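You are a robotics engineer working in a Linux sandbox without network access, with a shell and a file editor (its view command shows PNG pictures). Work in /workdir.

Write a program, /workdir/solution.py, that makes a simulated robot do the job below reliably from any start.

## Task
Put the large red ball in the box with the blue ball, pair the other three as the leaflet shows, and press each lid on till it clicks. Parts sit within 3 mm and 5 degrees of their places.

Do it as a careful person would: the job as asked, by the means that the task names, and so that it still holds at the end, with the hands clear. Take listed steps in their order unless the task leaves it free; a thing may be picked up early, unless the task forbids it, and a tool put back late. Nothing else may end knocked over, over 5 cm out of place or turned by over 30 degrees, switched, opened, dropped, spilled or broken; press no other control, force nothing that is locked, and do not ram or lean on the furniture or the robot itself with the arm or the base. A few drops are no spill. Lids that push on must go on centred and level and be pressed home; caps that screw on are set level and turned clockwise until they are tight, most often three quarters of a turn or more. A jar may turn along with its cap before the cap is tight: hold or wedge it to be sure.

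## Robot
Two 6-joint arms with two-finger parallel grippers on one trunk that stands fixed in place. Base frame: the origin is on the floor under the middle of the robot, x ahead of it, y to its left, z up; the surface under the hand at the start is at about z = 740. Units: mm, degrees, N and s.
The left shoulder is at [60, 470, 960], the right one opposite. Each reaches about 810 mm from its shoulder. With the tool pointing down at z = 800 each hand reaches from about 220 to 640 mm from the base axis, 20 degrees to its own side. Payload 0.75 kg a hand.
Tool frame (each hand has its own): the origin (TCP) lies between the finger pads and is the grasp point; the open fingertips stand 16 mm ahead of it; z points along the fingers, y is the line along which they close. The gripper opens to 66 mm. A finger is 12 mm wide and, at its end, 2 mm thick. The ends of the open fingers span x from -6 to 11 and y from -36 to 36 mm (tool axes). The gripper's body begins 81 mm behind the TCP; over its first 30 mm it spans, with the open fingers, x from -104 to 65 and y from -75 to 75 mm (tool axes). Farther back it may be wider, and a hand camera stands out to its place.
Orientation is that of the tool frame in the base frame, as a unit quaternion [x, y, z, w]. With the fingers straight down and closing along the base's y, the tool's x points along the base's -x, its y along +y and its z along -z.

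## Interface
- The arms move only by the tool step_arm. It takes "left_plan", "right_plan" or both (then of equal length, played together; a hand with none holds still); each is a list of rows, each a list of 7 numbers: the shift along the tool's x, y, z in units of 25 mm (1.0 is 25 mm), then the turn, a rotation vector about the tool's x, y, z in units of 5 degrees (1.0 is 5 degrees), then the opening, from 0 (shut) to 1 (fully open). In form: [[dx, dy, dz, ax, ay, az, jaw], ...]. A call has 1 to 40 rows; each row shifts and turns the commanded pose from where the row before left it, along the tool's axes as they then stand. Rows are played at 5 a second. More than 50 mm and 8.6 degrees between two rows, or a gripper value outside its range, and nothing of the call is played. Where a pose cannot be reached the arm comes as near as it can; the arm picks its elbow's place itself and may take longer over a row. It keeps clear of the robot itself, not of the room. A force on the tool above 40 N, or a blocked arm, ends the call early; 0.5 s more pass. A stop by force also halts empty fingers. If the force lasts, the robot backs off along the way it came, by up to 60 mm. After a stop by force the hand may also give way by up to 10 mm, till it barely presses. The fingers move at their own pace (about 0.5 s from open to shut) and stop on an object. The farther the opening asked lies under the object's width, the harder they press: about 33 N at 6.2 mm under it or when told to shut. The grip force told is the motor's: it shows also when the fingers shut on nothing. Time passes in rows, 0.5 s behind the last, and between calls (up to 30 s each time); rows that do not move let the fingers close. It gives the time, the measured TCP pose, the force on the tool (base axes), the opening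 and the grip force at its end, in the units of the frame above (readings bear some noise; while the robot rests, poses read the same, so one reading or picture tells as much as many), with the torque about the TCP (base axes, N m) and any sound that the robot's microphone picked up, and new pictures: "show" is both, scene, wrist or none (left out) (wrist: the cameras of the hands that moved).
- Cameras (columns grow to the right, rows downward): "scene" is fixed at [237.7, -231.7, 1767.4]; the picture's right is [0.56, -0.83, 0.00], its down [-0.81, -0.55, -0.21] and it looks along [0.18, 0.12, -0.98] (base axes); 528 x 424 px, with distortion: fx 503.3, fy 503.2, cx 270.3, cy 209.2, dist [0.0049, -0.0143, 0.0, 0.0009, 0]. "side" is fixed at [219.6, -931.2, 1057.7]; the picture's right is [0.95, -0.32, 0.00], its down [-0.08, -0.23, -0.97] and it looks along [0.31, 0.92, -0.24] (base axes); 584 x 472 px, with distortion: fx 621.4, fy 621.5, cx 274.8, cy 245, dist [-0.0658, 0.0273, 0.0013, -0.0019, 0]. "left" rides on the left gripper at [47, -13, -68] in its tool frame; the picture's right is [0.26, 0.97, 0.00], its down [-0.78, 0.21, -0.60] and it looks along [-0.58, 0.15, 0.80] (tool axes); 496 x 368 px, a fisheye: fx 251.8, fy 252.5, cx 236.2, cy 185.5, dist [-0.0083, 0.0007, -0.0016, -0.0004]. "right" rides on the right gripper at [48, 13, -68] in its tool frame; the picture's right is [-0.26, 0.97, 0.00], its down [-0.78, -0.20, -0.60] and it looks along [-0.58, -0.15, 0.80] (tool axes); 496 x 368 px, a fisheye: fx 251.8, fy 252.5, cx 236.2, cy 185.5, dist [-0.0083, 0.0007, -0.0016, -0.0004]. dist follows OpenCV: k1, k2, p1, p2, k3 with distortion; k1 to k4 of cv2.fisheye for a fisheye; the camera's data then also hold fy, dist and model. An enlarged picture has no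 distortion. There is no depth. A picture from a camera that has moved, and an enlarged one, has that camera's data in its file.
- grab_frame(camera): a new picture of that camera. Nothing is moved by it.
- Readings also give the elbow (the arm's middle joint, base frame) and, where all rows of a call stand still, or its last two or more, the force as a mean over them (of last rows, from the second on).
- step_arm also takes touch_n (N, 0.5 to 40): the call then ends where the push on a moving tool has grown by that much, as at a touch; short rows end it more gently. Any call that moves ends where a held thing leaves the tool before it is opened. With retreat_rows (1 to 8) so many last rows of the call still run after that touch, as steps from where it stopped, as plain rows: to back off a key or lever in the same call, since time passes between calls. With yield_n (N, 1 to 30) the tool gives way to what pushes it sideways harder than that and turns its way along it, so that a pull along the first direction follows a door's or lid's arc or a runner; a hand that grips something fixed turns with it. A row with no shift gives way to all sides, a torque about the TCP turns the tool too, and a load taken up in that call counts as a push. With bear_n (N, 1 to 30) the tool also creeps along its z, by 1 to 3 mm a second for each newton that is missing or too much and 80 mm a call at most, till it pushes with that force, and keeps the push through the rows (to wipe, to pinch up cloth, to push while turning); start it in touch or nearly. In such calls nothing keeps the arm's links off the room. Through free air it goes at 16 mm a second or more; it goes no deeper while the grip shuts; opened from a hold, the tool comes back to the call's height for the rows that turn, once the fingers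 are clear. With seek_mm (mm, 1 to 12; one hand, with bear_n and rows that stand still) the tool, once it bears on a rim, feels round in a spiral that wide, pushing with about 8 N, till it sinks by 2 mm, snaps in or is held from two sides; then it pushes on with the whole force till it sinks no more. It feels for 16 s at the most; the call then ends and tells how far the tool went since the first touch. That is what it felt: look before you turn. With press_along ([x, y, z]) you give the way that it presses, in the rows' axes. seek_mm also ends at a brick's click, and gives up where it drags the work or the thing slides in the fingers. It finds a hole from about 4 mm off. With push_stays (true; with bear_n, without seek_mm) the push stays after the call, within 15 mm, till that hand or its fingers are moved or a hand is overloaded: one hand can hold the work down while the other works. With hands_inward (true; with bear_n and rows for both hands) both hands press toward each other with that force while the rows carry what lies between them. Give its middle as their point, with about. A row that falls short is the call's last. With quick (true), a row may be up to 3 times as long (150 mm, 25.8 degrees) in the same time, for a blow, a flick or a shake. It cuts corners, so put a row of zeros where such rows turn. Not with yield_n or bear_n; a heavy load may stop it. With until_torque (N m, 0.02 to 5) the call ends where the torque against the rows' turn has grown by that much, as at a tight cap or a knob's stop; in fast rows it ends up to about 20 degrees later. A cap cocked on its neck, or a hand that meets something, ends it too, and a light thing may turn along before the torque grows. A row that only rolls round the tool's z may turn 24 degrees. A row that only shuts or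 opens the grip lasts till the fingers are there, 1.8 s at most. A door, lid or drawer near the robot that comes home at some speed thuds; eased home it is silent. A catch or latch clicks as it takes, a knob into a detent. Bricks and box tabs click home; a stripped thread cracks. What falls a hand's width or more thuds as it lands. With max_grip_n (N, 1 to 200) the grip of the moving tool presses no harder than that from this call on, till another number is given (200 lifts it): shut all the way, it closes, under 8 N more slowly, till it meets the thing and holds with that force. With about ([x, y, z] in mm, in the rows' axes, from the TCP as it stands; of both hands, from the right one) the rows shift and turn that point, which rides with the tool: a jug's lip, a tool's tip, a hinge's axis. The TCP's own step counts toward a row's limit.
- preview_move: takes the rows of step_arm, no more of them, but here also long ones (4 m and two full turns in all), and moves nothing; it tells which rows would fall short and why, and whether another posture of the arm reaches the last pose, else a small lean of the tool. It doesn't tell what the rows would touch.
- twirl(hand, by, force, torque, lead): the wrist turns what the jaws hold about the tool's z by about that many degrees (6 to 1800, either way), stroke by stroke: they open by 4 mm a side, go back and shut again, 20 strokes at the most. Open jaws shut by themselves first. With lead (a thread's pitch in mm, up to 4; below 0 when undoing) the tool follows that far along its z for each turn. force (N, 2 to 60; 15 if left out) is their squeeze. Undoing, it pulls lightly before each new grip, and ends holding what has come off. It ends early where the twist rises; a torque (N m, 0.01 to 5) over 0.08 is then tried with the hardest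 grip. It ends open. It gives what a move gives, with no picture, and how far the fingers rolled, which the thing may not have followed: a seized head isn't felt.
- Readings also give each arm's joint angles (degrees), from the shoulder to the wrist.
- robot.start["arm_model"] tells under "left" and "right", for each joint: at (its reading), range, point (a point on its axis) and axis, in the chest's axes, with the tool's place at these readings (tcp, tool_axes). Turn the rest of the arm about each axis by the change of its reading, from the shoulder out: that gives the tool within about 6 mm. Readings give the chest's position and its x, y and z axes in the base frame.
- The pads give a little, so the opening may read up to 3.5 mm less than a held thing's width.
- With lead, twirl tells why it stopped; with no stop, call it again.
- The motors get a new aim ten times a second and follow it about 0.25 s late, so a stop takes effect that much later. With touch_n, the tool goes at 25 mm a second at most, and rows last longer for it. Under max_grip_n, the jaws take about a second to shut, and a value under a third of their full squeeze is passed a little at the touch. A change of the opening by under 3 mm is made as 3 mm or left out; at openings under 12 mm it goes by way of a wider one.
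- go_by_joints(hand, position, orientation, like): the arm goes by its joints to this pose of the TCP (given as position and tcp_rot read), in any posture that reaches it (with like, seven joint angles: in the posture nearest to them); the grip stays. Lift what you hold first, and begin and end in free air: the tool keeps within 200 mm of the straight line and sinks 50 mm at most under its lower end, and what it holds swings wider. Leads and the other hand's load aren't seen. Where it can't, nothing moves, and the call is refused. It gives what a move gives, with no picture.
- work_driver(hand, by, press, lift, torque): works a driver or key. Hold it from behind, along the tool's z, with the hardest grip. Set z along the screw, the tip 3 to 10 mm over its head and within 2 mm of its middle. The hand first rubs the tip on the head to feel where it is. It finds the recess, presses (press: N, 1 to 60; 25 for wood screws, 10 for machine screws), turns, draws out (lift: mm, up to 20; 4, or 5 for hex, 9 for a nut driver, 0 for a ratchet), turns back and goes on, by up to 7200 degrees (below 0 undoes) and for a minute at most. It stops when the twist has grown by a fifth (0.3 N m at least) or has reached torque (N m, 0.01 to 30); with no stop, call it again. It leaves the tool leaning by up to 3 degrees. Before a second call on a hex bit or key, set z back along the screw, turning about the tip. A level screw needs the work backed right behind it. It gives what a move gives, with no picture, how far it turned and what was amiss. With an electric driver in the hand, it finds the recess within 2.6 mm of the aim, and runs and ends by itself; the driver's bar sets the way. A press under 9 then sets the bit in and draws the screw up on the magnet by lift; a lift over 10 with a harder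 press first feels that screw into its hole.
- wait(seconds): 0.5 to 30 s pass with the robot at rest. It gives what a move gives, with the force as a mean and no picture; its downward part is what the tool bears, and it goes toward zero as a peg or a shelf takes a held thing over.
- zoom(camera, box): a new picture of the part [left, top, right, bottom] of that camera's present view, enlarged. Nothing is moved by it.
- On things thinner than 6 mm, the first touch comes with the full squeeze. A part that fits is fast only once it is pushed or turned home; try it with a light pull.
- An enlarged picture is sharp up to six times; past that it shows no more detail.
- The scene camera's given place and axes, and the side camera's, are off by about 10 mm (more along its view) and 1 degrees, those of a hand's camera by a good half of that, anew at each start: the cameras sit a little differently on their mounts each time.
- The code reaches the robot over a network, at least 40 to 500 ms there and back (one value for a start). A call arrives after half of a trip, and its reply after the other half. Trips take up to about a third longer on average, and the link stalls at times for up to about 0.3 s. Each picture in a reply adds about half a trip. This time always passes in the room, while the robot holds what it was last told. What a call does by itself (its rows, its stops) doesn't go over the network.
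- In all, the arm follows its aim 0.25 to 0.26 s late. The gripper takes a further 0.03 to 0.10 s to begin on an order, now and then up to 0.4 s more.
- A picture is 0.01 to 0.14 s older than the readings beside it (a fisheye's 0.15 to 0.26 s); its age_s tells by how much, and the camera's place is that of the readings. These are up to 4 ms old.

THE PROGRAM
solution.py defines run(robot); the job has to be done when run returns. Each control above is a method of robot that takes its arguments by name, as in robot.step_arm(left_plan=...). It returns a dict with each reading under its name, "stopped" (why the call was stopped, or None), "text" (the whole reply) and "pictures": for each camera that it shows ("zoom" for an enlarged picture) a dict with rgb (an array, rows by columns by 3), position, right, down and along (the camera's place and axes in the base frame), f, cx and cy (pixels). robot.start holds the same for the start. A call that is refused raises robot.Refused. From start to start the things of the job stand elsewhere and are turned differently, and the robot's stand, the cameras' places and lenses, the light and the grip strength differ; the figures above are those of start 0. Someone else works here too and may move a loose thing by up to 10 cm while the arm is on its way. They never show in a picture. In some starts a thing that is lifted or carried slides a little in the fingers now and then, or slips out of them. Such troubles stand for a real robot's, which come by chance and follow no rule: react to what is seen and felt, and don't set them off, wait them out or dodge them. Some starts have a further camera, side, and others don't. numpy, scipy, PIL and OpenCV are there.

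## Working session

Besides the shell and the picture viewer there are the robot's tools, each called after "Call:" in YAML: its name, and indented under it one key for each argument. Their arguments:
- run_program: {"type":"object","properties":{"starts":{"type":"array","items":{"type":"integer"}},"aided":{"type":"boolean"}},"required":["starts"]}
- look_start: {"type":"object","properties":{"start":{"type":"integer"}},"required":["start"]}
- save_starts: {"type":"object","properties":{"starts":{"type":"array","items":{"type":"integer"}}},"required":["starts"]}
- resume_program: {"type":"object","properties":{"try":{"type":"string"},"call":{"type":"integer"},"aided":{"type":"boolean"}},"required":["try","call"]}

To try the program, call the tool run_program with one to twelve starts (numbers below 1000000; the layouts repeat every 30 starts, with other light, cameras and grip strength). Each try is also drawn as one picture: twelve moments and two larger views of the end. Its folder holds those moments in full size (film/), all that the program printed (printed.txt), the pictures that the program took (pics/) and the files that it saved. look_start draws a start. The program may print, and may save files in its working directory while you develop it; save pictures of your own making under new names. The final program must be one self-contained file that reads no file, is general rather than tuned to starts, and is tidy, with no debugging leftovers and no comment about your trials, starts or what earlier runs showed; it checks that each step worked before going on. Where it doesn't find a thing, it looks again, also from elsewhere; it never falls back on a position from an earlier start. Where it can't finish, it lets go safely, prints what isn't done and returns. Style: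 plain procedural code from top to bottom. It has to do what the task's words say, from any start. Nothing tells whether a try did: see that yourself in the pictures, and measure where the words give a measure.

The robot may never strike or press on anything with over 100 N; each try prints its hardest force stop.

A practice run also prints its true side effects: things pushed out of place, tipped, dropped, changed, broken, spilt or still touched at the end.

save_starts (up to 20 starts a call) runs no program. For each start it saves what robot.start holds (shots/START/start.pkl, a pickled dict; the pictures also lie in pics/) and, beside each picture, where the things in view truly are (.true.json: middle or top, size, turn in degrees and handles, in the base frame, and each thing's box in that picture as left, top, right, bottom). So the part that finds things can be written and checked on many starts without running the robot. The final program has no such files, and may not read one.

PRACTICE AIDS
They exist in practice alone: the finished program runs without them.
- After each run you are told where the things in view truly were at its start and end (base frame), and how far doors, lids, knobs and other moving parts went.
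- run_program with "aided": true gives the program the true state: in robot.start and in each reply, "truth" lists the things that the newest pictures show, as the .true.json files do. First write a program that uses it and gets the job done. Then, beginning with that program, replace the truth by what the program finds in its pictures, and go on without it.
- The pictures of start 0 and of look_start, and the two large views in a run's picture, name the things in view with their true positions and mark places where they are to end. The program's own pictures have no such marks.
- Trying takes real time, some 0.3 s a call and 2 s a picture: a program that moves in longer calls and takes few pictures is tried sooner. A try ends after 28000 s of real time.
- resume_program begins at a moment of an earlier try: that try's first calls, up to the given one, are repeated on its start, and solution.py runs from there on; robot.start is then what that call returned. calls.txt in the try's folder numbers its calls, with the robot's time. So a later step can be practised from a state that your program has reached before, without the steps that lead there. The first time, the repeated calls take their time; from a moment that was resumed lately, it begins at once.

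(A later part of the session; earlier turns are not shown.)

```bash
cd /workdir && cat src/p4* src/p5*
```

```text
# ---------------------------------------------------------------- the arms' model

def new_arm(start, hand):
    """What is known of an arm. Its "errors" are: base shift, joint offsets, tool shift and tool lean."""
    model = start["arm_model"][hand]
    shoulder, elbow, wrist = np.array(model["point"])[[1, 3, 5]]
    arm = dict(hand=hand, shoulder=shoulder + start["chest position"], upper=length(elbow - shoulder),
               fore=length(wrist - elbow), palm=length(model["tcp"] - wrist), errors=np.zeros(14), sightings=[],
               lags=[[] for _ in range(6)], opening=OPEN, lost=False)
    take_readings(arm, start)
    arm["aim"] = arm["tcp"]
    arm["mount"] = inverse(arm["tcp"] @ TIPS) @ told_camera(start["pictures"][hand])
    return arm


def forward(arm, joints):
    waist = about_z(joints[0])
    forearm = waist @ about_y(joints[1] + joints[2])
    axes = forearm @ about_z(joints[3]) @ about_y(joints[4]) @ about_z(joints[5])
    elbow = arm["shoulder"] + arm["upper"] * (waist @ about_y(joints[1]))[:, 2]
    return pose(elbow + arm["fore"] * forearm[:, 2] + arm["palm"] * axes[:, 2], axes)


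def backward(arm, tcp):
    """Joint angles for a TCP pose; the elbow comes out straight where the pose is too far."""
    wrist = tcp[:3, 3] - arm["palm"] * tcp[:3, 2] - arm["shoulder"]
    upper, fore = arm["upper"], arm["fore"]
    bend = np.arccos(np.clip((wrist @ wrist - upper ** 2 - fore ** 2) / (2 * upper * fore), -1, 1))
    lift = np.arccos(wrist[2] / length(wrist)) - np.arctan2(fore * np.sin(bend), upper + fore * np.cos(bend))
    joints = np.degrees([np.arctan2(wrist[1], wrist[0]), lift, bend])
    rest = (about_z(joints[0]) @ about_y(joints[1] + joints[2])).T @ tcp[:3, :3]
    return np.r_[joints, np.degrees([np.arctan2(rest[1, 2], rest[0, 2]), np.arccos(np.clip(rest[2, 2], -1, 1)),
                                     np.arctan2(rest[2, 1], -rest[2, 0])])]


def tool_error(errors):
    return pose(errors[9:12], turn([errors[12], errors[13], 0])) @ TIPS


def tips_at(arm, joints):
    """The true frame between the fingertips at these joint readings."""
    errors = arm["errors"]
    return pose(errors[:3]) @ forward(arm, joints + errors[3:9]) @ tool_error(errors)


def joints_for(arm, tips):
    errors = arm["errors"]
    return backward(arm, pose(-errors[:3]) @ tips @ inverse(tool_error(errors))) - errors[3:9]


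def tips_now(arm):
    return tips_at(arm, arm["joints"])


def joint_effects(arm, joints, point):
    """How a point that rides with the tool shifts for a degree of each joint."""
    here = apply(forward(arm, joints), point)
    return np.array([apply(forward(arm, joints + 0.01 * step), point) - here for step in np.eye(6)]).T / 0.01


def take_readings(arm, reply):
    """Keeps an arm's readings; the finely read position refines the coarsely read joint angles."""
    hand = arm["hand"]
    sign = -SIDE[hand]
    joints = np.array(reply[hand + "_joint angles"])[[0, 1, 3, 4, 5, 6]] * [sign, 1, 1, sign, 1, sign] + KINK
    miss = reply[hand + "_position"] - forward(arm, joints)[:3, 3]
    arm["joints"] = joints + np.linalg.pinv(joint_effects(arm, joints, np.zeros(3))) @ miss
    arm["tcp"] = forward(arm, arm["joints"])
    arm["width"] = reply[hand + "_gripper_width"]
    arm["force"] = np.array(reply.get(hand + "_mean force", reply[hand + "_ft_force"]))


def learn_errors(arm):
    """Fits the arm's errors to all the true poses that its camera has taken from the rack."""
    sightings = arm["sightings"][:6] + arm["sightings"][6:][-24:]
    doubt = np.array([15, 15, 4, 1.5, 1.2, 1.5, 2.5, 2.5, 2.5, 2, 2, 2, 0.4, 0.4])

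    def misses(errors):
        base, tool = pose(errors[:3]), tool_error(errors)
        return np.concatenate([errors / doubt] + [
            weight @ gap(base @ forward(arm, joints + errors[3:9]) @ tool, tips) for joints, tips, weight in sightings])

    for _ in range(3):
        miss = misses(arm["errors"])
        jacobian = np.array([misses(arm["errors"] + 0.01 * step) - miss for step in np.eye(14)]).T / 0.01
        trust = np.ones(len(miss))
        for _ in range(4):
            step = np.linalg.lstsq(jacobian * trust[:, None], -miss * trust, rcond=None)[0]
            trust[14:] = (1 + ((miss + jacobian @ step)[14:] / 3) ** 2) ** -0.5
        arm["errors"] = arm["errors"] + step
        if np.abs(step).max() < 0.5:
            break


def loads(arm, joints):
    """Roughly what each joint bears of the arm's weight, in N m."""
    waist, tcp = about_z(joints[0]), forward(arm, joints)
    forearm = waist @ about_y(joints[1] + joints[2]) @ about_z(joints[3])
    wrist = np.cross(UP, 0.7 * tcp[:3, 2])
    elbow = wrist + np.cross(UP, 3.45 * forearm[:, 2])
    return np.array([0, elbow @ waist[:, 1] + 6.3 * np.sin(np.radians(joints[1])), elbow @ waist[:, 1],
                     wrist @ forearm[:, 2], wrist @ forearm[:, 1], 0])


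def lag_limits(arm, joints):
    """By how much each joint's aim must lead for the joint to slide down (row 0) or up (row 1).

    The joints sag and stick. The estimate is a regression on the lags that this arm has shown so far.
    """
    load = loads(arm, joints)
    limits = np.zeros((2, 6))
    for j in range(6):
        rows = np.array([[*joints, load[j], way, 0] for way in (-1, 1)] + arm["lags"][j][-50:])
        where, borne, way, lag = rows[:, :6], rows[:, 6], rows[:, 7], rows[:, 8]
        usual = SAG[j] * borne + way * (DRAG[j] + DRAG_PER_LOAD[j] * np.abs(borne))
        terms = np.c_[0.15 + 0 * way, 0.4 * SAG[j] * borne, 0.4 * (usual - SAG[j] * borne)]
        apart = ((where[:, None, :5] - where[None, :, :5]) ** 2).sum(2)
        kin = terms @ terms.T / SCATTER[j] ** 2 + 0.2 * np.exp(-apart / 500) * (1 + (way[:, None] == way))
        limits[:, j] = usual[:2] + kin[:2, 2:] @ np.linalg.solve(kin[2:, 2:] + np.eye(len(rows) - 2), (lag - usual)[2:])
    return limits


# ---------------------------------------------------------------- moving

def play(job, arm, aims, **options):
    """Sends the arm through commanded TCP poses, and keeps its readings and the sounds that were heard.

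    The arm takes shifts to a tenth of a mm and turns to a hundredth of a degree; each row makes up for the last.
    """
    for begin in range(0, len(aims), 40):
        rows, last = [], arm["aim"]
        for aim in aims[begin:begin + 40]:
            step = inverse(last) @ aim
            shift, angles = step[:3, 3].round(1), turn_of(step[:3, :3]).round(2)
            rows.append([*(shift / 25).tolist(), *(angles / 5).tolist(), float(np.clip(arm["opening"] / OPEN, 0, 1))])
            last = last @ pose(shift, turn(angles))
        reply = job["robot"].step_arm(**{arm["hand"] + "_plan": rows}, **options)
        arm["aim"] = last
        take_readings(arm, reply)
        job["clicks"] += "snap" in reply["text"] or "click" in reply["text"]
        if reply["stopped"] or "out of reach" in reply["text"]:
            arm["aim"], arm["lost"] = arm["tcp"], True
            raise RuntimeError(f"{arm['hand']} arm: {reply['stopped'] or 'out of reach'}")


def follow(job, arm, path):
    """Takes the joints along a path, with the aim leading each one by its friction, and ends without strain."""
    start, path = arm["joints"], np.array(path)
    early, last = lag_limits(arm, start), lag_limits(arm, path[-1])
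    way, aims = np.zeros(6), []
    moving = np.abs(path - start).max(0) > LEAST_STEP
    for i, change in enumerate(np.diff(path, axis=0, prepend=[start])):
        way = np.where(moving & (np.abs(change) > 1e-4), np.sign(change), way)
        limits = early + (last - early) * (i + 1) / len(path)
        aims.append(path[i] + limits.mean(0) + way * (limits[1] - limits[0]) / 2)
    aims += [aims[-1]] * 3 + [path[-1] + last.mean(0)]
    aims = np.clip(aims, AIM_LIMITS[0], AIM_LIMITS[1])
    play(job, arm, [forward(arm, aim) for aim in aims])
    load = loads(arm, arm["joints"])
    lag = aims[-2] - path[-1] + np.clip(path[-1] - arm["joints"], -4 * SCATTER, 4 * SCATTER)
    slid = (way * (arm["joints"] - np.vstack([start, path[:-1]]))).max(0)
    for j in np.flatnonzero((slid > 3 * LEAST_STEP) | (way * (path[-1] - arm["joints"]) > 2 * LEAST_STEP)):
        arm["lags"][j].append([*arm["joints"], load[j], way[j], lag[j]])


def holds_lid(arm):
    return arm["opening"] == 0 and arm["width"] > 3 * BALL


def hand_axes(lean, spin):
    """Tool axes whose z has the level part lean, turned by spin from the usual way round."""
    sine = min(length(lean), 0.999)
    axis = unit(np.array([lean[1], -lean[0], 0.0]))
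    return turn(axis * np.degrees(np.arcsin(sine))) @ about_z(spin) @ about_y(180)


def spin_of(tips):
    return -heading(hand_axes(tips[:2, 2], 0).T @ tips[:3, :3])


def straight_path(arm, start, goal, step):
    """Frames on the straight way of the fingertips; the wrist rolls as its joint allows, and a held lid stays level."""
    a, b = joints_for(arm, start), joints_for(arm, goal)
    spin, roughly = spin_of(start), (b[0] - a[0]) - (b[5] - a[5])
    roll = (spin_of(goal) - spin - roughly + 180) % 360 - 180 + roughly
    swing = roll * holds_lid(arm)
    shift, lean = goal[:3, 3] - start[:3, 3], about_z(-swing) @ goal[:3, 2] - start[:3, 2]
    count = int(1.3 * max(length(shift) / step, (abs(roll) + 80 * length(lean)) / 6.5)) + 2
    parts = np.arange(1, count + 1) / count
    parts = parts - 0.3 * np.sin(2 * np.pi * parts) / (2 * np.pi)
    return [pose(start[:3, 3] + s * shift,
                 hand_axes((about_z(s * swing) @ (start[:3, 2] + s * lean))[:2], spin + s * roll)) for s in parts]


def move(job, arm, goals, step):
    """Moves the fingertips straight from one goal to the next, by about step mm a row."""
    frames = [tips_now(arm)]
    for goal in goals:
        frames += straight_path(arm, frames[-1], goal, step)
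    follow(job, arm, [joints_for(arm, frame) for frame in frames[1:]])


def settle(job, arm, goal, tolerance):
    """Moves to a goal nearby, and corrects till the readings are within the tolerance of it."""
    for tries in range(24):
        miss = gap(goal, tips_now(arm)) / (1 + max(tries - 8, 0) / 12)
        if length(miss[:2]) < tolerance and abs(miss[2]) < 1.6 and length(miss[3:]) < 0.5 + tolerance:
            return
        if tries > 2 and length(miss[:3]) > 7:
            break
        move(job, arm, [goal], 2)
    raise RuntimeError(f"{arm['hand']} hand: it does not get to its place")


def touch_down(job, arm, goal):
    """A short, slow move; it may end in touch, so that it tells nothing of the joints' lags."""
    lags = [list(shown) for shown in arm["lags"]]
    follow(job, arm, np.linspace(arm["joints"], joints_for(arm, goal), 8)[1:])
    arm["lags"] = lags


def push_down(job, arm, joints, force):
    """Strains the soft joints so that the fingertips, if held at these joint angles, push straight down."""
    strain = GIVE * -joint_effects(arm, joints, TIPS[:3, 3])[2] * np.degrees(force) / 1000
    limits = lag_limits(arm, joints)
    aim = joints + strain + limits.mean(0) + np.clip(strain / 0.2, -1, 1) * (limits[1] - limits[0]) / 2
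    aims = np.clip(np.linspace(backward(arm, arm["aim"]), aim, 7), AIM_LIMITS[0], AIM_LIMITS[1])
    play(job, arm, [forward(arm, aim) for aim in [*aims[1:], aims[-1]]])


def set_fingers(job, arm, opening, **options):
    arm["opening"] = opening
    play(job, arm, [arm["aim"]] * 6, **options)


def take_up_aim(job, arm):
    """Makes the commanded pose known, at the start and after a stop. The hand has to be in free air."""
    aim = forward(arm, arm["joints"] + lag_limits(arm, arm["joints"]).mean(0))
    reply = job["robot"].go_by_joints(hand=arm["hand"], position=aim[:3, 3].tolist(),
                                      orientation=Rotation.from_matrix(aim[:3, :3]).as_quat().tolist())
    arm["aim"], arm["lost"] = aim, False
    take_readings(arm, reply)


def park(job, arm):
    """Takes a hand out to its side, clear of the other arm and of the scene camera's view."""
    now = tips_now(arm)
    place = np.array([380, 540 * SIDE[arm["hand"]], TABLE + 170])
    if length(now[:3, 3] - place) > 60:
        spin = np.clip(arm["joints"][0] - arm["joints"][5], -90, 90)
        move(job, arm, [raised(now, max(TABLE + 80 - now[2, 3], 0)), pose(place, hand_axes([0, 0], spin))], 35)


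# ---------------------------------------------------------------- looking

def scene_picture(job):
    picture = prepared(job["robot"].grab_frame(camera="scene")["pictures"]["scene"], job["balance"])
    return dict(picture, camera=job["scene"], name="scene")


def enlarged(job, picture, points):
    """A new, enlarged picture of the part of a picture that holds these points."""
    size = np.array(picture["free"].shape[::-1])
    pixels = pixels_of(picture, points)
    span = size * np.clip((np.ptp(pixels, axis=0) / size).max(), 1 / 6, 1)
    corner = np.clip((pixels.min(0) + pixels.max(0) - span) / 2, 0, size - span)
    reply = job["robot"].zoom(camera=picture["name"], box=[int(value) for value in (*corner, *(corner + span))])
    return dict(prepared(reply["pictures"]["zoom"], picture["balance"]), camera=picture["camera"])


def raw_hand_picture(job, arm):
    return job["robot"].grab_frame(camera=arm["hand"])["pictures"][arm["hand"]]


def hand_picture(job, arm):
    """A picture of the hand's camera, with the fingers masked and the camera's true pose as the model has it."""
    picture = prepared(raw_hand_picture(job, arm), arm["balance"])
    picture.update(camera=tips_now(arm) @ arm["mount"], name=arm["hand"])
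    fingers = np.zeros(picture["free"].shape, np.uint8)
    for side in (-1, 1):
        for back in range(0, 80, 4):
            points = np.vstack([finger_section(arm["width"], back + more, side) for more in (0, 4)])
            pixels = project(picture, apply(inverse(arm["mount"]), points))
            cv2.fillConvexPoly(fingers, cv2.convexHull(np.rint(pixels).astype(np.int32)), 1)
    picture["free"] &= cv2.dilate(fingers, disc(4)) == 0
    return picture


def find_mount(job, arm):
    """Finds where the camera sits on the hand, from the outline of the fingers."""
    picture = prepared(raw_hand_picture(job, arm))
    edges = finger_edges(arm["width"])
    fit = fit_model(picture, inverse(picture["camera"]) @ arm["tcp"] @ TIPS, lambda eye: edges, (0, 0, 0),
                    (5, 5, 6, 0.3, 0.3, 0.3), 0.97)
    arm["mount"], arm["balance"] = inverse(fit["seen"]), colour_balance(picture)
    return fit["share"] > 0.8


def sight_rack(job, arm, picture):
    """Takes the camera's true pose from the rack in the picture, and learns the arm's errors from it."""
    rack, tips = job["rack"], tips_now(arm)
    known = len(arm["sightings"]) >= 5
    spread = np.array([3, 3, 3, 1, 1, 1]) * (0.7 if known else 3.5)
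    fit = fit_model(picture, inverse(picture["camera"]) @ rack, lambda eye: rack_edges(eye, job["covered"]),
                    apply(inverse(rack), tips[:3, 3]), spread, 0.5 if known else 0.9)
    if fit["share"] < (0.28 if known else 0.45) or fit["count"] < 120:
        return False
    picture["camera"] = rack @ inverse(fit["seen"])
    axes = np.kron(np.eye(2), rack[:3, :3])
    doubt = 4 * axes @ fit["doubt"] @ axes.T + np.diag([0.25, 0.25, 0.25, 0.08, 0.08, 0.08]) ** 2
    arm["sightings"].append((arm["joints"], picture["camera"] @ inverse(arm["mount"]),
                             np.linalg.inv(np.linalg.cholesky(doubt))))
    learn_errors(arm)
    return True


def rack_picture(job, arm):
    """A picture of the hand's camera whose pose is taken from the rack in it."""
    picture = hand_picture(job, arm)
    if not sight_rack(job, arm, picture):
        raise RuntimeError(f"{arm['hand']} hand: its camera does not find the rack")
    return picture


def calibrate(job, arm):
    """Looks at the rack from several poses, to learn how the true hand differs from its readings."""
    side, rack = SIDE[arm["hand"]], job["rack"][:3, 3]
    middle = np.array([min(rack[0] - 50, 460), side * max(side * rack[1] + 60, 30), TABLE])
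    outward = unit(middle[:2] - arm["shoulder"][:2])
    views = ((190, 0.3 * outward, 0), (130, (0.45, 0), 20 * side), (100, (0.1, -0.45 * side), -50 * side),
             (130, 0.25 * outward, -100 * side), (110, (0.5, 0), -170 * side), (90, 0.3 * outward, -170 * side))
    mounted = False
    for _ in range(2):
        for height, lean, spin in views:
            move(job, arm, [pose(middle + height * UP, hand_axes(lean, spin))], 30)
            mounted = mounted or find_mount(job, arm)
            if mounted:
                sight_rack(job, arm, hand_picture(job, arm))
        if len(arm["sightings"]) >= 5:
            return
    raise RuntimeError(f"the {arm['hand']} hand's camera does not find the rack")


# ---------------------------------------------------------------- planning

def seat_of(job, colour):
    """Where a ball is to lie: a loose one in the near half of its box, its partner in the far half."""
    near = any(colour == loose for loose, _ in PAIRS)
    return apply(job["rack"], [-SEAT_X if near else SEAT_X, BOX_Y[job["box_of"][colour]], SEAT_Z])


def home_of(job, box):
    """The frame of a lid that is on a box."""
    return job["rack"] @ pose([0, BOX_Y[box], SHOULDER_Z + LID[2]])


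def platforms(job):
    """The low things that a ball may lie on, as frames on the table with half length, half width and height."""
    found = [(job["rack"] @ pose([PLATE_X, 0, 0]), PLATE)] + [(job["rack"] @ pose(tab), TAB) for tab in TAB_AT]
    return found if job["board"] is None else found + [(job["board"], BOARD)]


def obstacles(job, spared=None):
    """The blocks that a hand keeps off, as inverse frames and half sizes; the thing at spared is left out."""
    rack = job["rack"]
    blocks = [(pose([0, 0, TABLE - 100]), (2000, 2000, 100)), (pose([0, 0, TABLE]), (190, 2000, 100)),
              *platforms(job)]
    for y in BOX_Y:
        frame = rack @ pose([0, y, 0])
        blocks.append((frame, (41.5, 28.5, 15)))
        for side in (-1, 1):
            blocks += [(frame @ pose([side * 33, 0, 0]), (3, 23, RIM_Z)),
                       (frame @ pose([0, side * 20, 0]), (36, 3, RIM_Z))]
    if job["leaflet"] is not None:
        blocks.append((job["leaflet"] @ pose([0, 0, 0], about_y(-LEAFLET_SLOPE)) @ pose([150, 0, -100]),
                       (190, LEAFLET_HALF + 8, 106)))
    things = [(pose(ball), (10, 10, BALL)) for ball in job["balls"].values()] + [(lid, LID) for lid in job["lids"]]
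    things += [(rack @ pose([SEAT_X, y, SEAT_Z]), (9, 9, BALL)) for y in BOX_Y]
    blocks += [(home_of(job, box), LID) for box in job["covered"]]
    blocks += [thing for thing in things if spared is None or length(thing[0][:3, 3] - spared) > 15]
    return np.array([inverse(frame) for frame, _ in blocks]), np.array([half for _, half in blocks], float)


def hand_points(opening):
    """Points on a hand's surface, in the frame between the fingertips."""
    sections = [finger_section(opening, back, side) for back in (0, 6, 14, 25, 40, 58, 75) for side in (-1, 1)]
    fingers = [np.vstack([section, (section[0] + section[3]) / 2]) for section in sections]
    body = (np.mgrid[-38:29:3j, -77:77:7j, -92:-118:2j], np.mgrid[40:63:2j, -28:28:3j, -90:-116:2j],
            np.mgrid[-123:-63:3j, -26:26:3j, -117:-163:2j])
    return np.vstack(fingers + [part.reshape(3, -1).T for part in body])


def reach_cost(arm, tips):
    """Grows toward the joints' limits."""
    joints = joints_for(arm, tips)
    room = np.minimum(joints - PLAN_LIMITS[0], PLAN_LIMITS[1] - joints) / PLAN_EASE
    return AT_LIMIT * (np.maximum(1 - room, 0) ** 4).sum()


def touch_cost(blocks, points, tips):
    """Grows as a part of the hand comes near a block; parts far from the fingertips keep more room."""
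    frames, halves = blocks
    local = apply(tips, points) @ frames[:, :3, :3].transpose(0, 2, 1) + frames[:, None, :3, 3]
    room = ((np.abs(local) - halves[:, None]).max(2) + 0.06 * points[:, 2]).min() / 6
    return AT_LIMIT * max(1 - room, 0) ** 4


def pose_cost(arm, blocks, points, tips):
    """How badly a pose suits a hand that comes down to it from above."""
    cost = reach_cost(arm, tips)
    if cost > 8 * AT_LIMIT:
        return 100 * AT_LIMIT
    return max(cost, reach_cost(arm, raised(tips, 50))) + touch_cost(blocks, points, tips)


def grip_of(shape):
    """The fingertips' frame in a thing's frame; a shape is (heading, lean, roll, shift along the heading, rise)."""
    angle, lean, roll, shift, rise = shape
    axes = about_z(angle - 90) @ about_y(roll) @ about_z(90) @ about_y(180 - lean)
    return pose(about_z(angle) @ [shift, 0, rise], axes)


def shape_cost(shape, most_rise):
    parts = np.abs(shape[1:]) / [56, 24, 33, most_rise]
    return parts ** 2 @ [1.5, 12, 3, 4] + AT_LIMIT * (parts ** 12).sum()


def shapes_of(headings, rolls=(0,), shifts=(0,)):
    """Shapes whose hand leans about the line along which the fingers close."""
    return [np.array([angle, lean, roll, -np.sign(lean) * shift, 0.0]) for roll in rolls for shift in shifts
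            for angle in headings for lean in (0, 12, -12, 22, -22, 30, -30, 38, -37, 44)]


def best_shape(cost, shapes, freedom):
    """The cost and the shape of the best of some shapes; where none is easy, they are varied by the freedom."""
    ranked = sorted(((cost(shape), shape) for shape in shapes), key=first)[:4]
    if ranked[0][0] > 2.5:
        random = np.random.default_rng(0)
        for i in range(len(ranked)):
            for scale in np.geomspace(1, 0.15, 150):
                shape = ranked[i][1] + scale * random.normal(size=5) * freedom
                ranked[i] = min(ranked[i], (cost(shape), shape), key=first)
    return min(ranked, key=first)


def ball_tips(ball, shape):
    return pose(ball) @ grip_of(shape) @ pose([0, 0, BALL_DEPTH])


def ball_grasp(job, arm, ball, spared):
    """The cost and the pose of an arm's best hold on a ball that lies at this place."""
    blocks, points = obstacles(job, spared), hand_points(BALL_OPENING)
    cost, shape = best_shape(lambda one: pose_cost(arm, blocks, points, ball_tips(ball, one)) + shape_cost(one, 3),
                             shapes_of(range(0, 360, 15)), (10, 5, 6, 0, 1))
    return cost, ball_tips(ball, shape)


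def ball_release(job, arm, colour):
    """The cost and the pose of an arm's best way to let a ball go into its box, from just over its rim.

    The fingers have most room across the box, and the camera tells the ball's place best when it looks down.
    """
    ball = seat_of(job, colour) + BALL_LEAVE * UP
    blocks, points = obstacles(job, ball), hand_points(2 * BALL + 4)

    def cost_of(shape):
        tips = ball_tips(ball, shape)
        return (pose_cost(arm, blocks, points, tips) + shape_cost(shape, 7) + 2 * sight_slant(arm, tips, ball) ** 2
                + (tips[:3, 1] @ job["rack"][:3, 0]) ** 2)

    cost, shape = best_shape(cost_of, shapes_of(range(0, 360, 15)), (10, 5, 0, 0, 2))
    return cost, ball_tips(ball, shape)


def lid_grasp(job, arm, lid):
    """The cost and the pose of an arm's best hold on a lid, whatever is to come after."""
    blocks, points = obstacles(job, lid[:3, 3]), hand_points(LID_OPENING)
    cost, shape = best_shape(lambda one: pose_cost(arm, blocks, points, lid @ grip_of(one)) + shape_cost(one, 6),
                             shapes_of((0, 180), (0, 8, -8), (0, 20)), (0, 5, 4, 6, 2))
    return cost, lid @ grip_of(shape)


def sight_slant(arm, tips, place):
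    """How obliquely the hand's camera sees a place: 0 from straight above, 1 from the side."""
    return length(unit(place - apply(tips, arm["mount"][:3, 3]))[:2])


def lid_hold(arm, blocks, points, lid, grip):
    """The cost and the pose of the better way round in which a grip holds a lid; on a box it has to be seen well."""
    poses = [lid @ pose([0, 0, 0], about_z(angle)) @ grip for angle in (0, 180)]
    care = 7 * (lid[2, 3] > TABLE + SHOULDER_Z)
    return min(((pose_cost(arm, blocks, points, tips) + care * sight_slant(arm, tips, lid[:3, 3]) ** 6, tips)
                for tips in poses), key=first)


def lid_holds(job, lid, spared):
    """For both hands and all the grips with which a lid can be put on, the costs and poses at this frame."""
    blocks, points = obstacles(job, spared), hand_points(LID_OPENING)
    costs, holds = [], []
    for arm in job["arms"].values():
        for shape in shapes_of((0,), (0,), (0, 18)):
            cost, tips = lid_hold(arm, blocks, points, lid, grip_of(shape))
            costs.append(cost + shape_cost(shape, 6) / 2)
            holds.append((arm, tips))
    return np.array(costs), holds


def fingertip_pose(job, arm, place):
    """The cost and the pose of an arm's best way to set its shut fingers on a place on top of a ball or a lid."""
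    top = pose(place, job["rack"][:3, :3])
    blocks, points = obstacles(job, place - 10 * UP), hand_points(0)
    cost, shape = best_shape(lambda one: pose_cost(arm, blocks, points, top @ grip_of(one)) + 2 * shape_cost(one, 1)
                             + reach_cost(arm, raised(top, -40) @ grip_of(one)), shapes_of(range(0, 360, 15)),
                             (10, 5, 0, 0, 0))
    return cost, top @ grip_of(shape) @ pose([-4.9 * np.sign(shape[1]), 0, 0])


def travel(job, arm, goal, step):
    """Takes a hand up, across and down to a goal; where it must, it turns nearer to its own side."""
    now, height = tips_now(arm), CARRY_Z + LID[2] * holds_lid(arm)
    start, end = (raised(frame, max(height - frame[2, 3], 0)) for frame in (now, goal))
    middle, inward = (start[:3, 3] + end[:3, 3]) / 2, np.array([400, 200 * SIDE[arm["hand"]], height])
    routes = [[end]] + [[pose(middle + part * (inward - middle), frame[:3, :3]) for frame in (start, end)] + [end]
                        for part in (0.4, 0.7, 1)]
    blocks, points = obstacles(job), hand_points(arm["width"])
    costs = [max(reach_cost(arm, frame) + 3 * touch_cost(blocks, points, raised(frame, -8))
                 for a, b in zip([start] + route, route) for frame in straight_path(arm, a, b, 25)) + 1.5 * rank
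             for rank, route in enumerate(routes)]
    for goals, pace in (([start], 8), (routes[np.argmin(costs)], step), ([goal], 8)):
        if length(gap(goals[-1], tips_now(arm))) > 5:
            move(job, arm, goals, pace)
```

```bash
cd /workdir && cat src/p6*
```

```text
# ---------------------------------------------------------------- searching

def views(job):
    """Pictures of the work area: first the scene camera's and then, while more are asked for, the hands'."""
    for arm in job["arms"].values():
        park(job, arm)
    job["overview"] = scene_picture(job)
    yield job["overview"]
    for arm in job["arms"].values():
        side = SIDE[arm["hand"]]
        set_fingers(job, arm, OPEN)
        for ahead, aside in ((-130, 280), (-110, 30), (30, 220)):
            place = np.array([job["rack"][0, 3] + ahead, side * aside, TABLE + 130])
            travel(job, arm, pose(place, hand_axes(0.4 * unit(place - arm["shoulder"])[:2], -170 * side)), 30)
            yield hand_picture(job, arm)
        park(job, arm)


def resting_place(job, picture, ball):
    """Where, on its line of sight, a ball lies: in a box, on a lid, on a platform or on the table."""
    floors = [(job["rack"] @ pose([0, y, 0]), (30, 17, SEAT_Z - BALL)) for y in BOX_Y]
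    floors += [(lid, LID * [1, 1, 2]) for lid in job["lids"]] + platforms(job)
    pixel = pixels_of(picture, ball)
    for frame, size in floors:
        place = on_level(picture, pixel, TABLE + size[2] + BALL)
        if (np.abs(apply(inverse(frame), place)[:2]) < size[:2]).all():
            return place
    return on_level(picture, pixel, TABLE + BALL)


def seek_ball(job, colour):
    """A ball's place, or None. The places of the other loose things are brought up to date too."""
    for picture in views(job):
        view = table_view(picture, BALL + 4, 1.25)
        places = ball_candidates(view, colour, job["rack"], job["leaflet"])
        if picture["name"] == "scene":
            places.insert(0, seat_of(job, colour))
            job["lids"] = find_lids(picture, job["rack"], job["leaflet"], job["covered"])
            job["balls"] = {other: place for other, _ in PAIRS if other != colour
                            for place in ball_candidates(view, other, job["rack"], job["leaflet"])[:1]}
        best = (0.0, None)
        for place in places:
            close = enlarged(job, picture, corners(pose(place), 30, 30))
            best = max(best, fit_ball(close, colour, place, 8, 2), key=first)
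            if best[0] > 0.55:
                break
        if best[0] > 0.3:
            job["balls"][colour] = resting_place(job, picture, best[1])
            return job["balls"][colour]
    return None


def seek_lids(job):
    """Finds the lids that are not pressed on yet."""
    job["lids"] = []
    for picture in views(job):
        for lid in find_lids(picture, job["rack"], job["leaflet"], job["covered"]):
            if all(length(lid[:2, 3] - other[:2, 3]) > 40 for other in job["lids"]):
                job["lids"].append(lid)
            if len(job["lids"]) + len(job["covered"]) == len(BOX_Y):
                return


# ---------------------------------------------------------------- handling

def choose_arm(job, arm):
    """Gets the other arm out of this one's way."""
    for other in job["arms"].values():
        if other is not arm:
            park(job, other)


def grip(job, arm, width):
    """Shuts the fingers on a thing of this width, and lifts it."""
    arm["taken_at"] = tips_now(arm)
    set_fingers(job, arm, 0)
    check_grip(arm, width)
    move(job, arm, [raised(arm["taken_at"], 25)], 5)
    check_grip(arm, width)


def check_grip(arm, width):
    if not width - 5 < arm["width"] < width + 2.5:
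        raise RuntimeError(f"{arm['hand']} hand: the fingers are {arm['width']:.0f} mm apart, not {width:.0f}")


def let_go(job, arm, opening):
    """Opens the fingers just enough, and lifts the hand away."""
    set_fingers(job, arm, opening)
    move(job, arm, [raised(tips_now(arm), 25)], 4)


def set_down(job, arm, tips):
    travel(job, arm, raised(tips, 12), 20)
    settle(job, arm, raised(tips, 5), 3)
    touch_down(job, arm, tips)
    let_go(job, arm, arm["width"] + 9)


def poise(job, place, height):
    """Brings the shut fingers of the better arm over a place, and gives that arm and its pose on the place."""
    plans = [(*fingertip_pose(job, arm, place), arm) for arm in job["arms"].values()]
    _, top, arm = min(plans, key=lambda plan: plan[0] + length(tips_now(plan[2])[:3, 3] - place) / 300)
    choose_arm(job, arm)
    arm["opening"] = LID_OPENING
    travel(job, arm, raised(top, 20), 25)
    sight_rack(job, arm, hand_picture(job, arm))
    set_fingers(job, arm, 0)
    settle(job, arm, raised(top, height), height / 6)
    return arm, top


def recover(job):
    """After trouble: lifts the hands clear, and puts what they still hold back where it was taken."""
    for arm in job["arms"].values():
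        holding = arm["opening"] == 0 and arm["width"] > 8
        if holding and length(gap(tips_now(arm), arm["taken_at"])) < 6:
            let_go(job, arm, arm["width"] + 9)
            holding = False
        if arm["lost"]:
            play(job, arm, [raised(arm["aim"], height) for height in range(0, 45, 5)])
            take_up_aim(job, arm)
        if holding and arm["width"] > 8:
            set_down(job, arm, arm["taken_at"])


def attempt(job, step, *arguments):
    """Carries out a step; after trouble the hands are made ready for another go."""
    try:
        step(job, *arguments)
    except (RuntimeError, job["robot"].Refused) as trouble:
        print(f"Trying again: {trouble}")
        recover(job)


# ---------------------------------------------------------------- the balls

def sight_ball(job, arm, colour, near, reach, depth, lowest):
    """A lying ball's middle as the hand's camera shows it, but not under the lowest height."""
    picture = hand_picture(job, arm)
    plainness, ball = fit_ball(picture, colour, near, reach, depth)
    if plainness < 0.12:
        raise RuntimeError(f"the {colour} ball is not where it was")
    return on_level(picture, pixels_of(picture, ball), max(ball[2], lowest))


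def sight_held_ball(job, arm, colour):
    """A held ball's middle in the fingertips' frame. A fit that is not midway between the fingers is a false one."""
    picture = rack_picture(job, arm)
    tips, usual = picture["camera"] @ inverse(arm["mount"]), np.array([0, 0, -BALL_DEPTH])
    for reach in (6, 3):
        plainness, seen = fit_ball(picture, colour, apply(tips, usual), reach, 1.5)
        held = apply(inverse(tips), seen)
        if plainness > 0.08 and abs(held[1]) < 1.5:
            return held * [1, 0, 1]
    return usual


def pick_ball(job, arm, colour, grasp):
    choose_arm(job, arm)
    set_fingers(job, arm, 50)
    travel(job, arm, raised(grasp, 35), 30)
    ball = job["balls"].pop(colour)
    around, lowest = pose(-ball) @ grasp, ball[2] - 2
    ball = sight_ball(job, arm, colour, ball, 10, 3, lowest)
    set_fingers(job, arm, BALL_OPENING)
    move(job, arm, [raised(pose(ball) @ around, 20), pose(ball) @ around], 4)
    for _ in range(4):
        ball = sight_ball(job, arm, colour, ball, 5, 1.5, lowest)
        miss = apply(inverse(tips_now(arm)), ball) - inverse(around)[:3, 3]
        if (np.abs(miss) < [1.3, 2, 1.5]).all():
            break
        settle(job, arm, pose(ball) @ around, 1)
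    grip(job, arm, 2 * BALL)


def put_ball(job, arm, colour, release):
    """Lets the held ball go when the hand's camera shows it over its seat."""
    travel(job, arm, raised(release, 12), 20)
    for looks in range(4):
        check_grip(arm, 2 * BALL)
        held = sight_held_ball(job, arm, colour)
        release[:2, 3] += (seat_of(job, colour) - apply(release, held))[:2]
        if looks and length(gap(tips_now(arm), release)[:2]) < 1.1:
            break
        settle(job, arm, release, 0.7)
    let_go(job, arm, 2 * BALL + 3)


def roll_ball(job, colour):
    """Rolls a ball within its box to its seat, under the shut fingertips, which go twice as far as the ball."""
    ball = job["balls"][colour]
    way = seat_of(job, colour) - ball
    arm, top = poise(job, ball + BALL * UP - way / 2, 6)
    for depth in (2.5, 3.5, 4.5):
        touch_down(job, arm, raised(top, -depth))
        if gap(tips_now(arm), top)[2] < 1.5:
            break
    touch_down(job, arm, pose(2 * way) @ raised(top, -2.5))
    move(job, arm, [raised(tips_now(arm), 25)], 3)


def carry_ball(job, colour):
    """Takes a ball to its box, or, if no arm reaches both well, to a place where the other arm can take it over."""
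    arms, ball = list(job["arms"].values()), job["balls"][colour]
    grasps = [ball_grasp(job, arm, ball, ball) for arm in arms]
    releases = [ball_release(job, arm, colour) for arm in arms]
    plans = [(grasps[i][0] + releases[i][0], i, None) for i in (0, 1)]
    if min(plans, key=first)[0] > DETOUR + min(grasps, key=first)[0] + min(releases, key=first)[0]:
        for spot in find_spots(job["overview"], job["rack"], BALL + 2, BALL + 16, (0,))[:12]:
            holds = [ball_grasp(job, arm, spot[:3, 3] + BALL * UP, ball) for arm in arms]
            plans += [(grasps[i][0] + holds[0][0] + DETOUR + holds[1][0] + releases[1 - i][0], i, holds[i][1])
                      for i in (0, 1)]
    cost, i, handover = min(plans, key=first)
    if cost > 4 * AT_LIMIT:
        raise RuntimeError(f"the {colour} ball is out of reach")
    pick_ball(job, arms[i], colour, grasps[i][1])
    if handover is None:
        put_ball(job, arms[i], colour, releases[i][1])
    else:
        set_down(job, arms[i], handover)


def seat_ball(job, colour):
    """Works on a ball till it is seen in its seat or its tries are used up, and tells whether it is in place."""
    while True:
        ball = seek_ball(job, colour)
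        miss = np.inf if ball is None else length(ball - seat_of(job, colour))
        job["in_place"][colour] = miss < 3
        if ball is None or miss < 1.9 or job["tried"].count(colour) == 10:
            return job["in_place"][colour]
        job["tried"].append(colour)
        attempt(job, roll_ball if miss < 10 else carry_ball, colour)


def ready_boxes(job):
    """The open boxes in which both balls are in place; balls that are not are put right first."""
    return {job["box_of"][boxed] for loose, boxed in PAIRS
            if job["box_of"][boxed] not in job["covered"] and seat_ball(job, boxed) and seat_ball(job, loose)}


# ---------------------------------------------------------------- the lids

def sight_lid(job, picture, near, spread):
    lid, share = fit_lid(picture, job["rack"], near, spread)
    if share < 0.35:
        raise RuntimeError("a lid is not where it was")
    return lid


def sight_held_lid(job, arm, picture, held, spread):
    """The fingertips' frame in the frame of the lid that they hold."""
    tips = picture["camera"] @ inverse(arm["mount"])
    return inverse(sight_lid(job, picture, tips @ inverse(held), spread)) @ tips


def pick_lid(job, arm, lid, grasp):
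    """Picks a lid up, and gives the fingertips' frame in the lid's."""
    choose_arm(job, arm)
    set_fingers(job, arm, OPEN)
    travel(job, arm, raised(grasp, 40), 30)
    job["lids"] = [other for other in job["lids"] if other is not lid]
    held = inverse(lid) @ grasp
    uneven = np.array([0, 0, 5, 5, 5, 0]) * over_rack(job["rack"], lid[:3, 3], 20)
    lid = sight_lid(job, hand_picture(job, arm), lid, uneven + (4, 4, 2, 0.5, 0.5, 3))
    set_fingers(job, arm, LID_OPENING)
    move(job, arm, [raised(lid @ held, 20), lid @ held], 4)
    settle(job, arm, sight_lid(job, hand_picture(job, arm), lid, uneven / 4 + (2, 2, 1, 0.3, 0.3, 2)) @ held, 2)
    grip(job, arm, 2 * LID[1])
    return sight_held_lid(job, arm, hand_picture(job, arm), held, (2, 1, 3, 2.5, 3, 2))


def put_lid(job, arm, held, goal):
    """Lets the held lid go, centred and level, just over a box's rim. Steered down the neck, it would rock the box."""
    home = goal @ inverse(held)
    travel(job, arm, raised(goal, 24), 20)
    job["clicks"] = 0
    for looks in range(5):
        check_grip(arm, 2 * LID[1])
        held = sight_held_lid(job, arm, rack_picture(job, arm), held, (2, 0.3, 4, 0.5, 3, 0.5))
        goal = raised(home @ held, LID_LEAVE)
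        if looks and length(gap(tips_now(arm), goal)[:2]) < 0.7:
            break
        settle(job, arm, goal, 0.5)
    let_go(job, arm, LID_OPENING)


def press_lid(job, box):
    """Feels whether a lid sits on its box, and presses on its middle, harder and harder till it has clicked."""
    job["pressed"].append(box)
    arm, top = poise(job, apply(home_of(job, box), LID[2] * UP), 12)
    touch_down(job, arm, raised(top, 1))
    touching = arm["joints"]
    for force in (4, 9, 14, 19, 23, 27):
        push_down(job, arm, touching, force)
        if force == 4:
            touching = arm["joints"]
        if abs(gap(tips_now(arm), top)[2] - 0.5) > 3.5:
            break
        if job["clicks"] and force > 15:
            job["covered"].add(box)
            job["clicks"] = 0
            break
    push_down(job, arm, arm["joints"], 0)
    move(job, arm, [raised(top, 30)], 4)
    if box not in job["covered"]:
        raise RuntimeError("a lid did not click")


def lid_stops(job, lid, to_home):
    """Places where a lid can be gripped anew, each with the cost of the rest of its way to the box."""
    spots = find_spots(job["overview"], job["rack"], LID[0] + 6, LID[1] + 8, range(0, 180, 15), lid)[:150]
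    spots = [raised(spot, LID[2]) for spot in spots]
    if not spots:
        return []
    holds = np.array([lid_holds(job, spot, lid[:3, 3])[0] for spot in spots])
    rest = DETOUR + (holds + to_home).min(1)
    rest = DETOUR + (holds + np.minimum(to_home, (holds + rest[:, None]).min(0))).min(1)
    return list(zip(rest, spots))


def lid_goal(job, arm, lid, held, places):
    """The cost, the pose and the place that suit a held lid best."""
    blocks, points = obstacles(job, lid[:3, 3]), hand_points(LID_OPENING)
    plans = [(*lid_hold(arm, blocks, points, place, held), rest, place) for rest, place in places]
    return min(((cost + rest, tips, place) for cost, tips, rest, place in plans), key=first, default=[np.inf])


def carry_lid(job, lids, boxes):
    """Takes one of these lids to one of these boxes, or first to a place on the table where it is gripped anew.

    That is needed where no grip suits both ends, and for a lid from the rack, under which the balls may have rolled.
    """
    picks = [lid_holds(job, lid, lid[:3, 3]) for lid in lids]
    homes = [lid_holds(job, home_of(job, box), lids[0][:3, 3])[0] for box in boxes]
    costs = np.array([[min((pick + home).min() - pick.min() - home.min(), 2 * DETOUR) for home in homes]
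                      for pick, _ in picks])
    i, j = min(zip(*linear_sum_assignment(costs)), key=lambda ij: costs[ij] - 3 * min(picks[ij[0]][0].min(), 5))
    lid, box, home, direct = lids[i], boxes[j], home_of(job, boxes[j]), picks[i][0] + homes[j]
    places, plans = [], []
    if not over_rack(job["rack"], lid[:3, 3], 0):
        places, plans = [(0, home)], [(direct.min(), *picks[i][1][direct.argmin()])]
    if not plans or direct.min() > homes[j].min() + DETOUR:
        places += lid_stops(job, lid, homes[j])
        grasps = [(*lid_grasp(job, arm, lid), arm) for arm in job["arms"].values()]
        grasps += [(cost, tips, arm) for cost, (arm, tips) in zip(*picks[i]) if cost < AT_LIMIT]
        plans += [(cost + lid_goal(job, arm, lid, inverse(lid) @ tips, places)[0], arm, tips)
                  for cost, tips, arm in grasps]
    cost, arm, grasp = min(plans, key=first)
    if cost > 5 * AT_LIMIT:
        raise RuntimeError("a lid is out of reach")
    held = pick_lid(job, arm, lid, grasp)
    _, goal, place = lid_goal(job, arm, lid, held, places)
    if place is home:
        put_lid(job, arm, held, goal)
        press_lid(job, box)
    else:
        set_down(job, arm, goal)


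def close_boxes(job):
    """Works on the lids till each box that holds its pair has clicked shut."""
    ready, disturbed = ready_boxes(job), False
    for _ in range(20):
        boxes = sorted(ready - job["covered"])
        if not boxes:
            return
        seek_lids(job)
        on_rack = [lid for lid in job["lids"] if over_rack(job["rack"], lid[:3, 3], 0)]
        sitting = [box for box in boxes for lid in on_rack
                   if length(gap(lid, home_of(job, box))[:2]) < 4 and job["pressed"].count(box) < 2]
        if sitting:
            attempt(job, press_lid, sitting[0])
        elif on_rack:
            attempt(job, carry_lid, on_rack[:1], boxes)
            job["pressed"], disturbed = [], True
        elif disturbed:
            ready, disturbed = ready_boxes(job), False
        elif job["lids"]:
            attempt(job, carry_lid, job["lids"], boxes)
        else:
            return


# ---------------------------------------------------------------- the job

def set_up(job):
    """Finds the rack, which all places are counted from, and calibrates the cameras and arms on it."""
    for arm in job["arms"].values():
        take_up_aim(job, arm)
        park(job, arm)
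    raw = job["robot"].grab_frame(camera="scene")["pictures"]["scene"]
    job["balance"] = colour_balance(raw)
    picture = dict(prepared(raw, job["balance"]), name="scene")
    rack = find_rack(picture)
    if rack is None:
        raise RuntimeError("the rack is not in view")
    close = enlarged(job, picture, corners(rack, 75, 170))
    seen = fit_model(close, inverse(close["camera"]) @ rack, rack_edges, (0, 0, 20), (2, 2, 12, 0.7, 0.7, 0.5),
                     0.5)["seen"]
    job["rack"] = pose([*rack[:2, 3], TABLE], about_z(heading(rack)))
    job["scene"] = picture["camera"] = close["camera"] = job["rack"] @ inverse(seen)
    job["leaflet"], job["board"] = find_leaflet(picture, job["rack"]), find_board(picture)
    job["box_of"] = find_boxes(close, job["rack"])
    for arm in job["arms"].values():
        calibrate(job, arm)
        park(job, arm)


def run(robot):
    job = dict(robot=robot, arms={hand: new_arm(robot.start, hand) for hand in HANDS}, clicks=0, balls={}, lids=[],
               box_of={}, in_place={}, tried=[], pressed=[], covered=set())
    try:
        set_up(job)
        for loose, _ in PAIRS:
            seat_ball(job, loose)
        close_boxes(job)
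    except (RuntimeError, robot.Refused) as trouble:
        print(f"Giving up: {trouble}")
    try:
        recover(job)
        for arm in job["arms"].values():
            park(job, arm)
    except (RuntimeError, robot.Refused) as trouble:
        print(f"The hands could not be drawn back: {trouble}")
    for loose, boxed in PAIRS:
        if not (job["in_place"].get(loose) and job["in_place"].get(boxed)):
            print(f"Not done: the {loose} ball and the {boxed} one were not both seen in their places.")
        if job["box_of"].get(boxed) not in job["covered"]:
            print(f"Not done: no lid has clicked on the box with the {boxed} ball.")
```

```bash
cd /workdir && cat dev/hook.py dev/build.sh dev/sub.py dev/res.py dev/tr.py; ls runs | tail -20
```

```text
# ---- development logging
import pickle as _pk, time as _tm, traceback as _tb
np.set_printoptions(suppress=True, linewidth=200, precision=1)
_LOG=[]; _NOTES=[]; _EV=[]; _JOB={}
def note(*a): _NOTES.append('[%d] '%len(_LOG)+' '.join(' '.join((('%.2f'%x if isinstance(x,float) else str(x)) for x in a)).split()).replace('[ ','['))
_print=print
def print(*a): note('PRINT',*a); _print(*[str(x)[:110] for x in a])
class _Proxy:
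    def __init__(s,r): s._r=r; s.start=r.start; s.Refused=r.Refused
    def __getattr__(s,n):
        def call(**k):
            r=getattr(s._r,n)(**k)
            for p in (r.get('pictures') or {}).values(): p['call']=len(_LOG)+1; cv2.imwrite('c%03d.png'%p['call'],p['rgb'][:,:,::-1])
            _LOG.append((n,k,{a:b for a,b in r.items() if a!='pictures'}))
            extra=[l for l in r['text'].split('\n') if not l.startswith(('left_','right_','chest','time','truth','taken')) and 'joints allow' not in l and 'times; it' not in l and 'stops so far' not in l and l]
            if extra: note('TEXT',extra)
            return r
        return call
def _keep(kind,picture,**k):
    _EV.append(dict(kind=kind,n=len(_LOG),pic={a:b for a,b in picture.items() if a not in('rgb','colour','layers','free')},free=np.packbits(picture['free']),**k))
def _wrap(name,after=None,before=None):
    f=globals()[name]
    def g(*a,**k):
        b=before(*a) if before else None
        r=f(*a,**k)
        if after: after(r,b,*a)
        return r
    globals()[name]=g
_wrap('fit_model',lambda f,b,picture,guess,model,centre,spread,enough:_keep('fit',picture,guess=guess,edges=model(inverse(f['seen'])[:3,3]).astype(np.float32),centre=centre,spread=spread,fit=f,by=_tb.extract_stack()[-3].name))
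def _a(r,b,picture,colour,near,reach,depth):
    _keep('ball',picture,colour=colour,near=near,reach=reach,depth=depth,ball=r[1] if r[0]>0 else None,plain=r[0]); note('  ball',colour,float(r[0]),near.round(),r[1]-near)
_wrap('fit_ball',_a)
_wrap('fit_lid',lambda r,b,picture,rack,guess,spread:note('  lid',float(r[1]),r[0][:3,3].round(),gap(inverse(guess)@r[0],np.eye(4))))
_wrap('find_lids',lambda r,b,picture,rack,leaflet,covered:_keep('lids',picture,rack=rack,leaflet=leaflet,covered=set(covered),lids=r))
def _a(ok,t,job,arm,picture):
    f=_EV[-1]['fit']; note('  sight',ok,float(f['share']),f['count'],gap(picture['camera']@inverse(arm['mount']),t))
_wrap('sight_rack',_a,lambda job,arm,p:tips_now(arm))
_wrap('settle',lambda r,n,job,arm,goal,*a:note('  settle',len(_LOG)-n,gap(tips_now(arm),goal)),lambda *a:len(_LOG))
def _a(r,b,job,arm,goals,step):
    if length(arm['force'])>7: note('  moved',_tb.extract_stack()[-3].name,goals[-1][2,3].round(),gap(tips_now(arm),goals[-1]),'F',arm['force'])
_wrap('move',_a)
_wrap('touch_down',lambda r,b,job,arm,q:note('  touch',_tb.extract_stack()[-3].name,'went',gap(tips_now(arm),b)[:3],'miss',gap(tips_now(arm),q)[:3]),lambda job,arm,q:tips_now(arm))
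_wrap('push_down',lambda r,b,job,arm,q,F:F and note('  push',F,arm['force'],gap(tips_now(arm),tips_at(arm,q))[:3]))
_wrap('calibrate',lambda r,b,job,arm:note('CAL',arm['hand'],arm['errors']))
_wrap('grip',lambda r,b,job,arm,w:note('  grip',arm['width'],_LOG[-1][2][arm['hand']+'_grasp_force']))
def _a(r,b,job): _JOB.update(job); note('SETUP',job['rack'][:2,3],heading(job['rack']),job['box_of'],None if job['leaflet'] is None else job['leaflet'][:2,3])
_wrap('set_up',_a)
for _n in ('pick_ball','put_ball','pick_lid','put_lid','set_down'):
    _wrap(_n,None,lambda job,arm,*a,_n=_n:note(_n.upper(),arm['hand'],*[x for x in a if isinstance(x,(str,int))],a[-1][:3,3].round(),(a[-1][:2,2]*10).round(),'q',joints_for(arm,a[-1]).round()))
_wrap('roll_ball',None,lambda job,c:note('ROLL',c))
_wrap('sight_held_ball',lambda r,b,*a:note('  held',r))
_wrap('let_go',None,lambda job,arm,o:note('LETGO',o))
_wrap('press_lid',None,lambda job,box:note('PRESS',box))
_wrap('seek_ball',lambda r,b,job,c:note('SEEK',c,None if r is None else (r.round(),r-seat_of(job,c))))
_wrap('seek_lids',lambda r,b,job:note('LIDS',*[np.r_[l[:3,3],heading(l)].round() for l in job['lids']]))
_run=run
def run(robot):
    t=_tm.process_time()
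    try: _run(_Proxy(robot))
    finally:
        note('cpu',_tm.process_time()-t); _JOB.pop('robot',0)
        _pk.dump((_LOG,_EV),open('log.pkl','wb')); _pk.dump(_JOB,open('job.pkl','wb')); open('notes.txt','w').write('\n'.join(_NOTES).replace('array','')+'\n')
cd /workdir; cat src/p*.py "$@" > solution.py; python3 -m py_compile solution.py
def sub(f,a,b):
    import glob
    f=glob.glob('/workdir/src/p%d*'%f)[0]
    s=open(f).read(); assert s.count(a)==1,(f,a,s.count(a)); open(f,'w').write(s.replace(a,b))
def func(f,name,text):
    import glob,re
    f=glob.glob('/workdir/src/p%d*'%f)[0]
    s=open(f).read(); a=s.index('def %s('%name); m=re.search(r'\n\n\n(def |# ---)',s[a:]); b=a+m.start() if m else len(s.rstrip('\n'))
    s=s[:a]+text.strip('\n')+s[b:] if text else s[:a-3]+s[b:]
    open(f,'w').write(s)
# res.py run : short results from notes
import sys,glob,re
for d in sorted(glob.glob('/workdir/runs/%03d_start*'%int(sys.argv[1]))):
    N=open(d+'/notes.txt').read().split('\n')
    print(d.split('_')[-1],*[f'{k} {sum(k in l for l in N)}' for k in('PUT_BALL','ROLL','PUT_LID','PRESS','SET_DOWN','snap')],N[-2])
    for l in N:
        if 'PRINT' in l or 'ROLL' in l or 'TEXT' in l and l[-15:]!="['heard: snap']": print('    ',l[:170])
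# tr.py run start : changes of boxes, boxed balls and lids over boxes (aided runs), relative to their places
import sys,pickle,numpy as np
L,EV=pickle.load(open(f'/workdir/runs/{int(sys.argv[1]):03d}_start{sys.argv[2]}/log.pkl','rb'))
lo,hi=(int(sys.argv[3]),int(sys.argv[4])) if len(sys.argv)>3 else (0,9999)
B=np.array(sorted({round(t["centre"][1]/10):t["centre"] for l in L[:30][::-1] for t in l[2].get("truth",[]) if t["name"]=="sample box"}.values(),key=lambda c:-c[1]))
last={}
for i,(n,k,r) in enumerate(L):
    out=[]
    for t in r.get('truth',[]):
        d=np.array(t['centre'])-B; j=np.abs(d[:,1]).argmin(); d=d[j]
        if abs(d[0])>35 or abs(d[1])>25: continue
        kind={'sample box':'box','box lid':'lid'}.get(t['name'],'old' if d[0]>0 else 'new')
        d=d-dict(box=(0,0,0),lid=(0,0,13),old=(17,0,4),new=(-17,0,4))[kind]; v=tuple(int(x) for x in d)+((int(t['yaw']%180-90),t['tilt']) if kind in('box','lid') else ())
        if last.get((kind,j),(0,)*len(v) if kind in('box','old') else None)!=v: out.append(f'{kind}{j}{v}'.replace(' ','')); last[kind,j]=v
    if out and lo<=i<hi: print(i+1,*out)
027_start5
028_start1
028_start10
028_start11
028_start15
028_start2
028_start4
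028_start6
028_start7
028_start8
028_start9
029_start10
030_start15
031_start15
032_start11
032_start12
032_start13
032_start14
032_start18
032_start19
```

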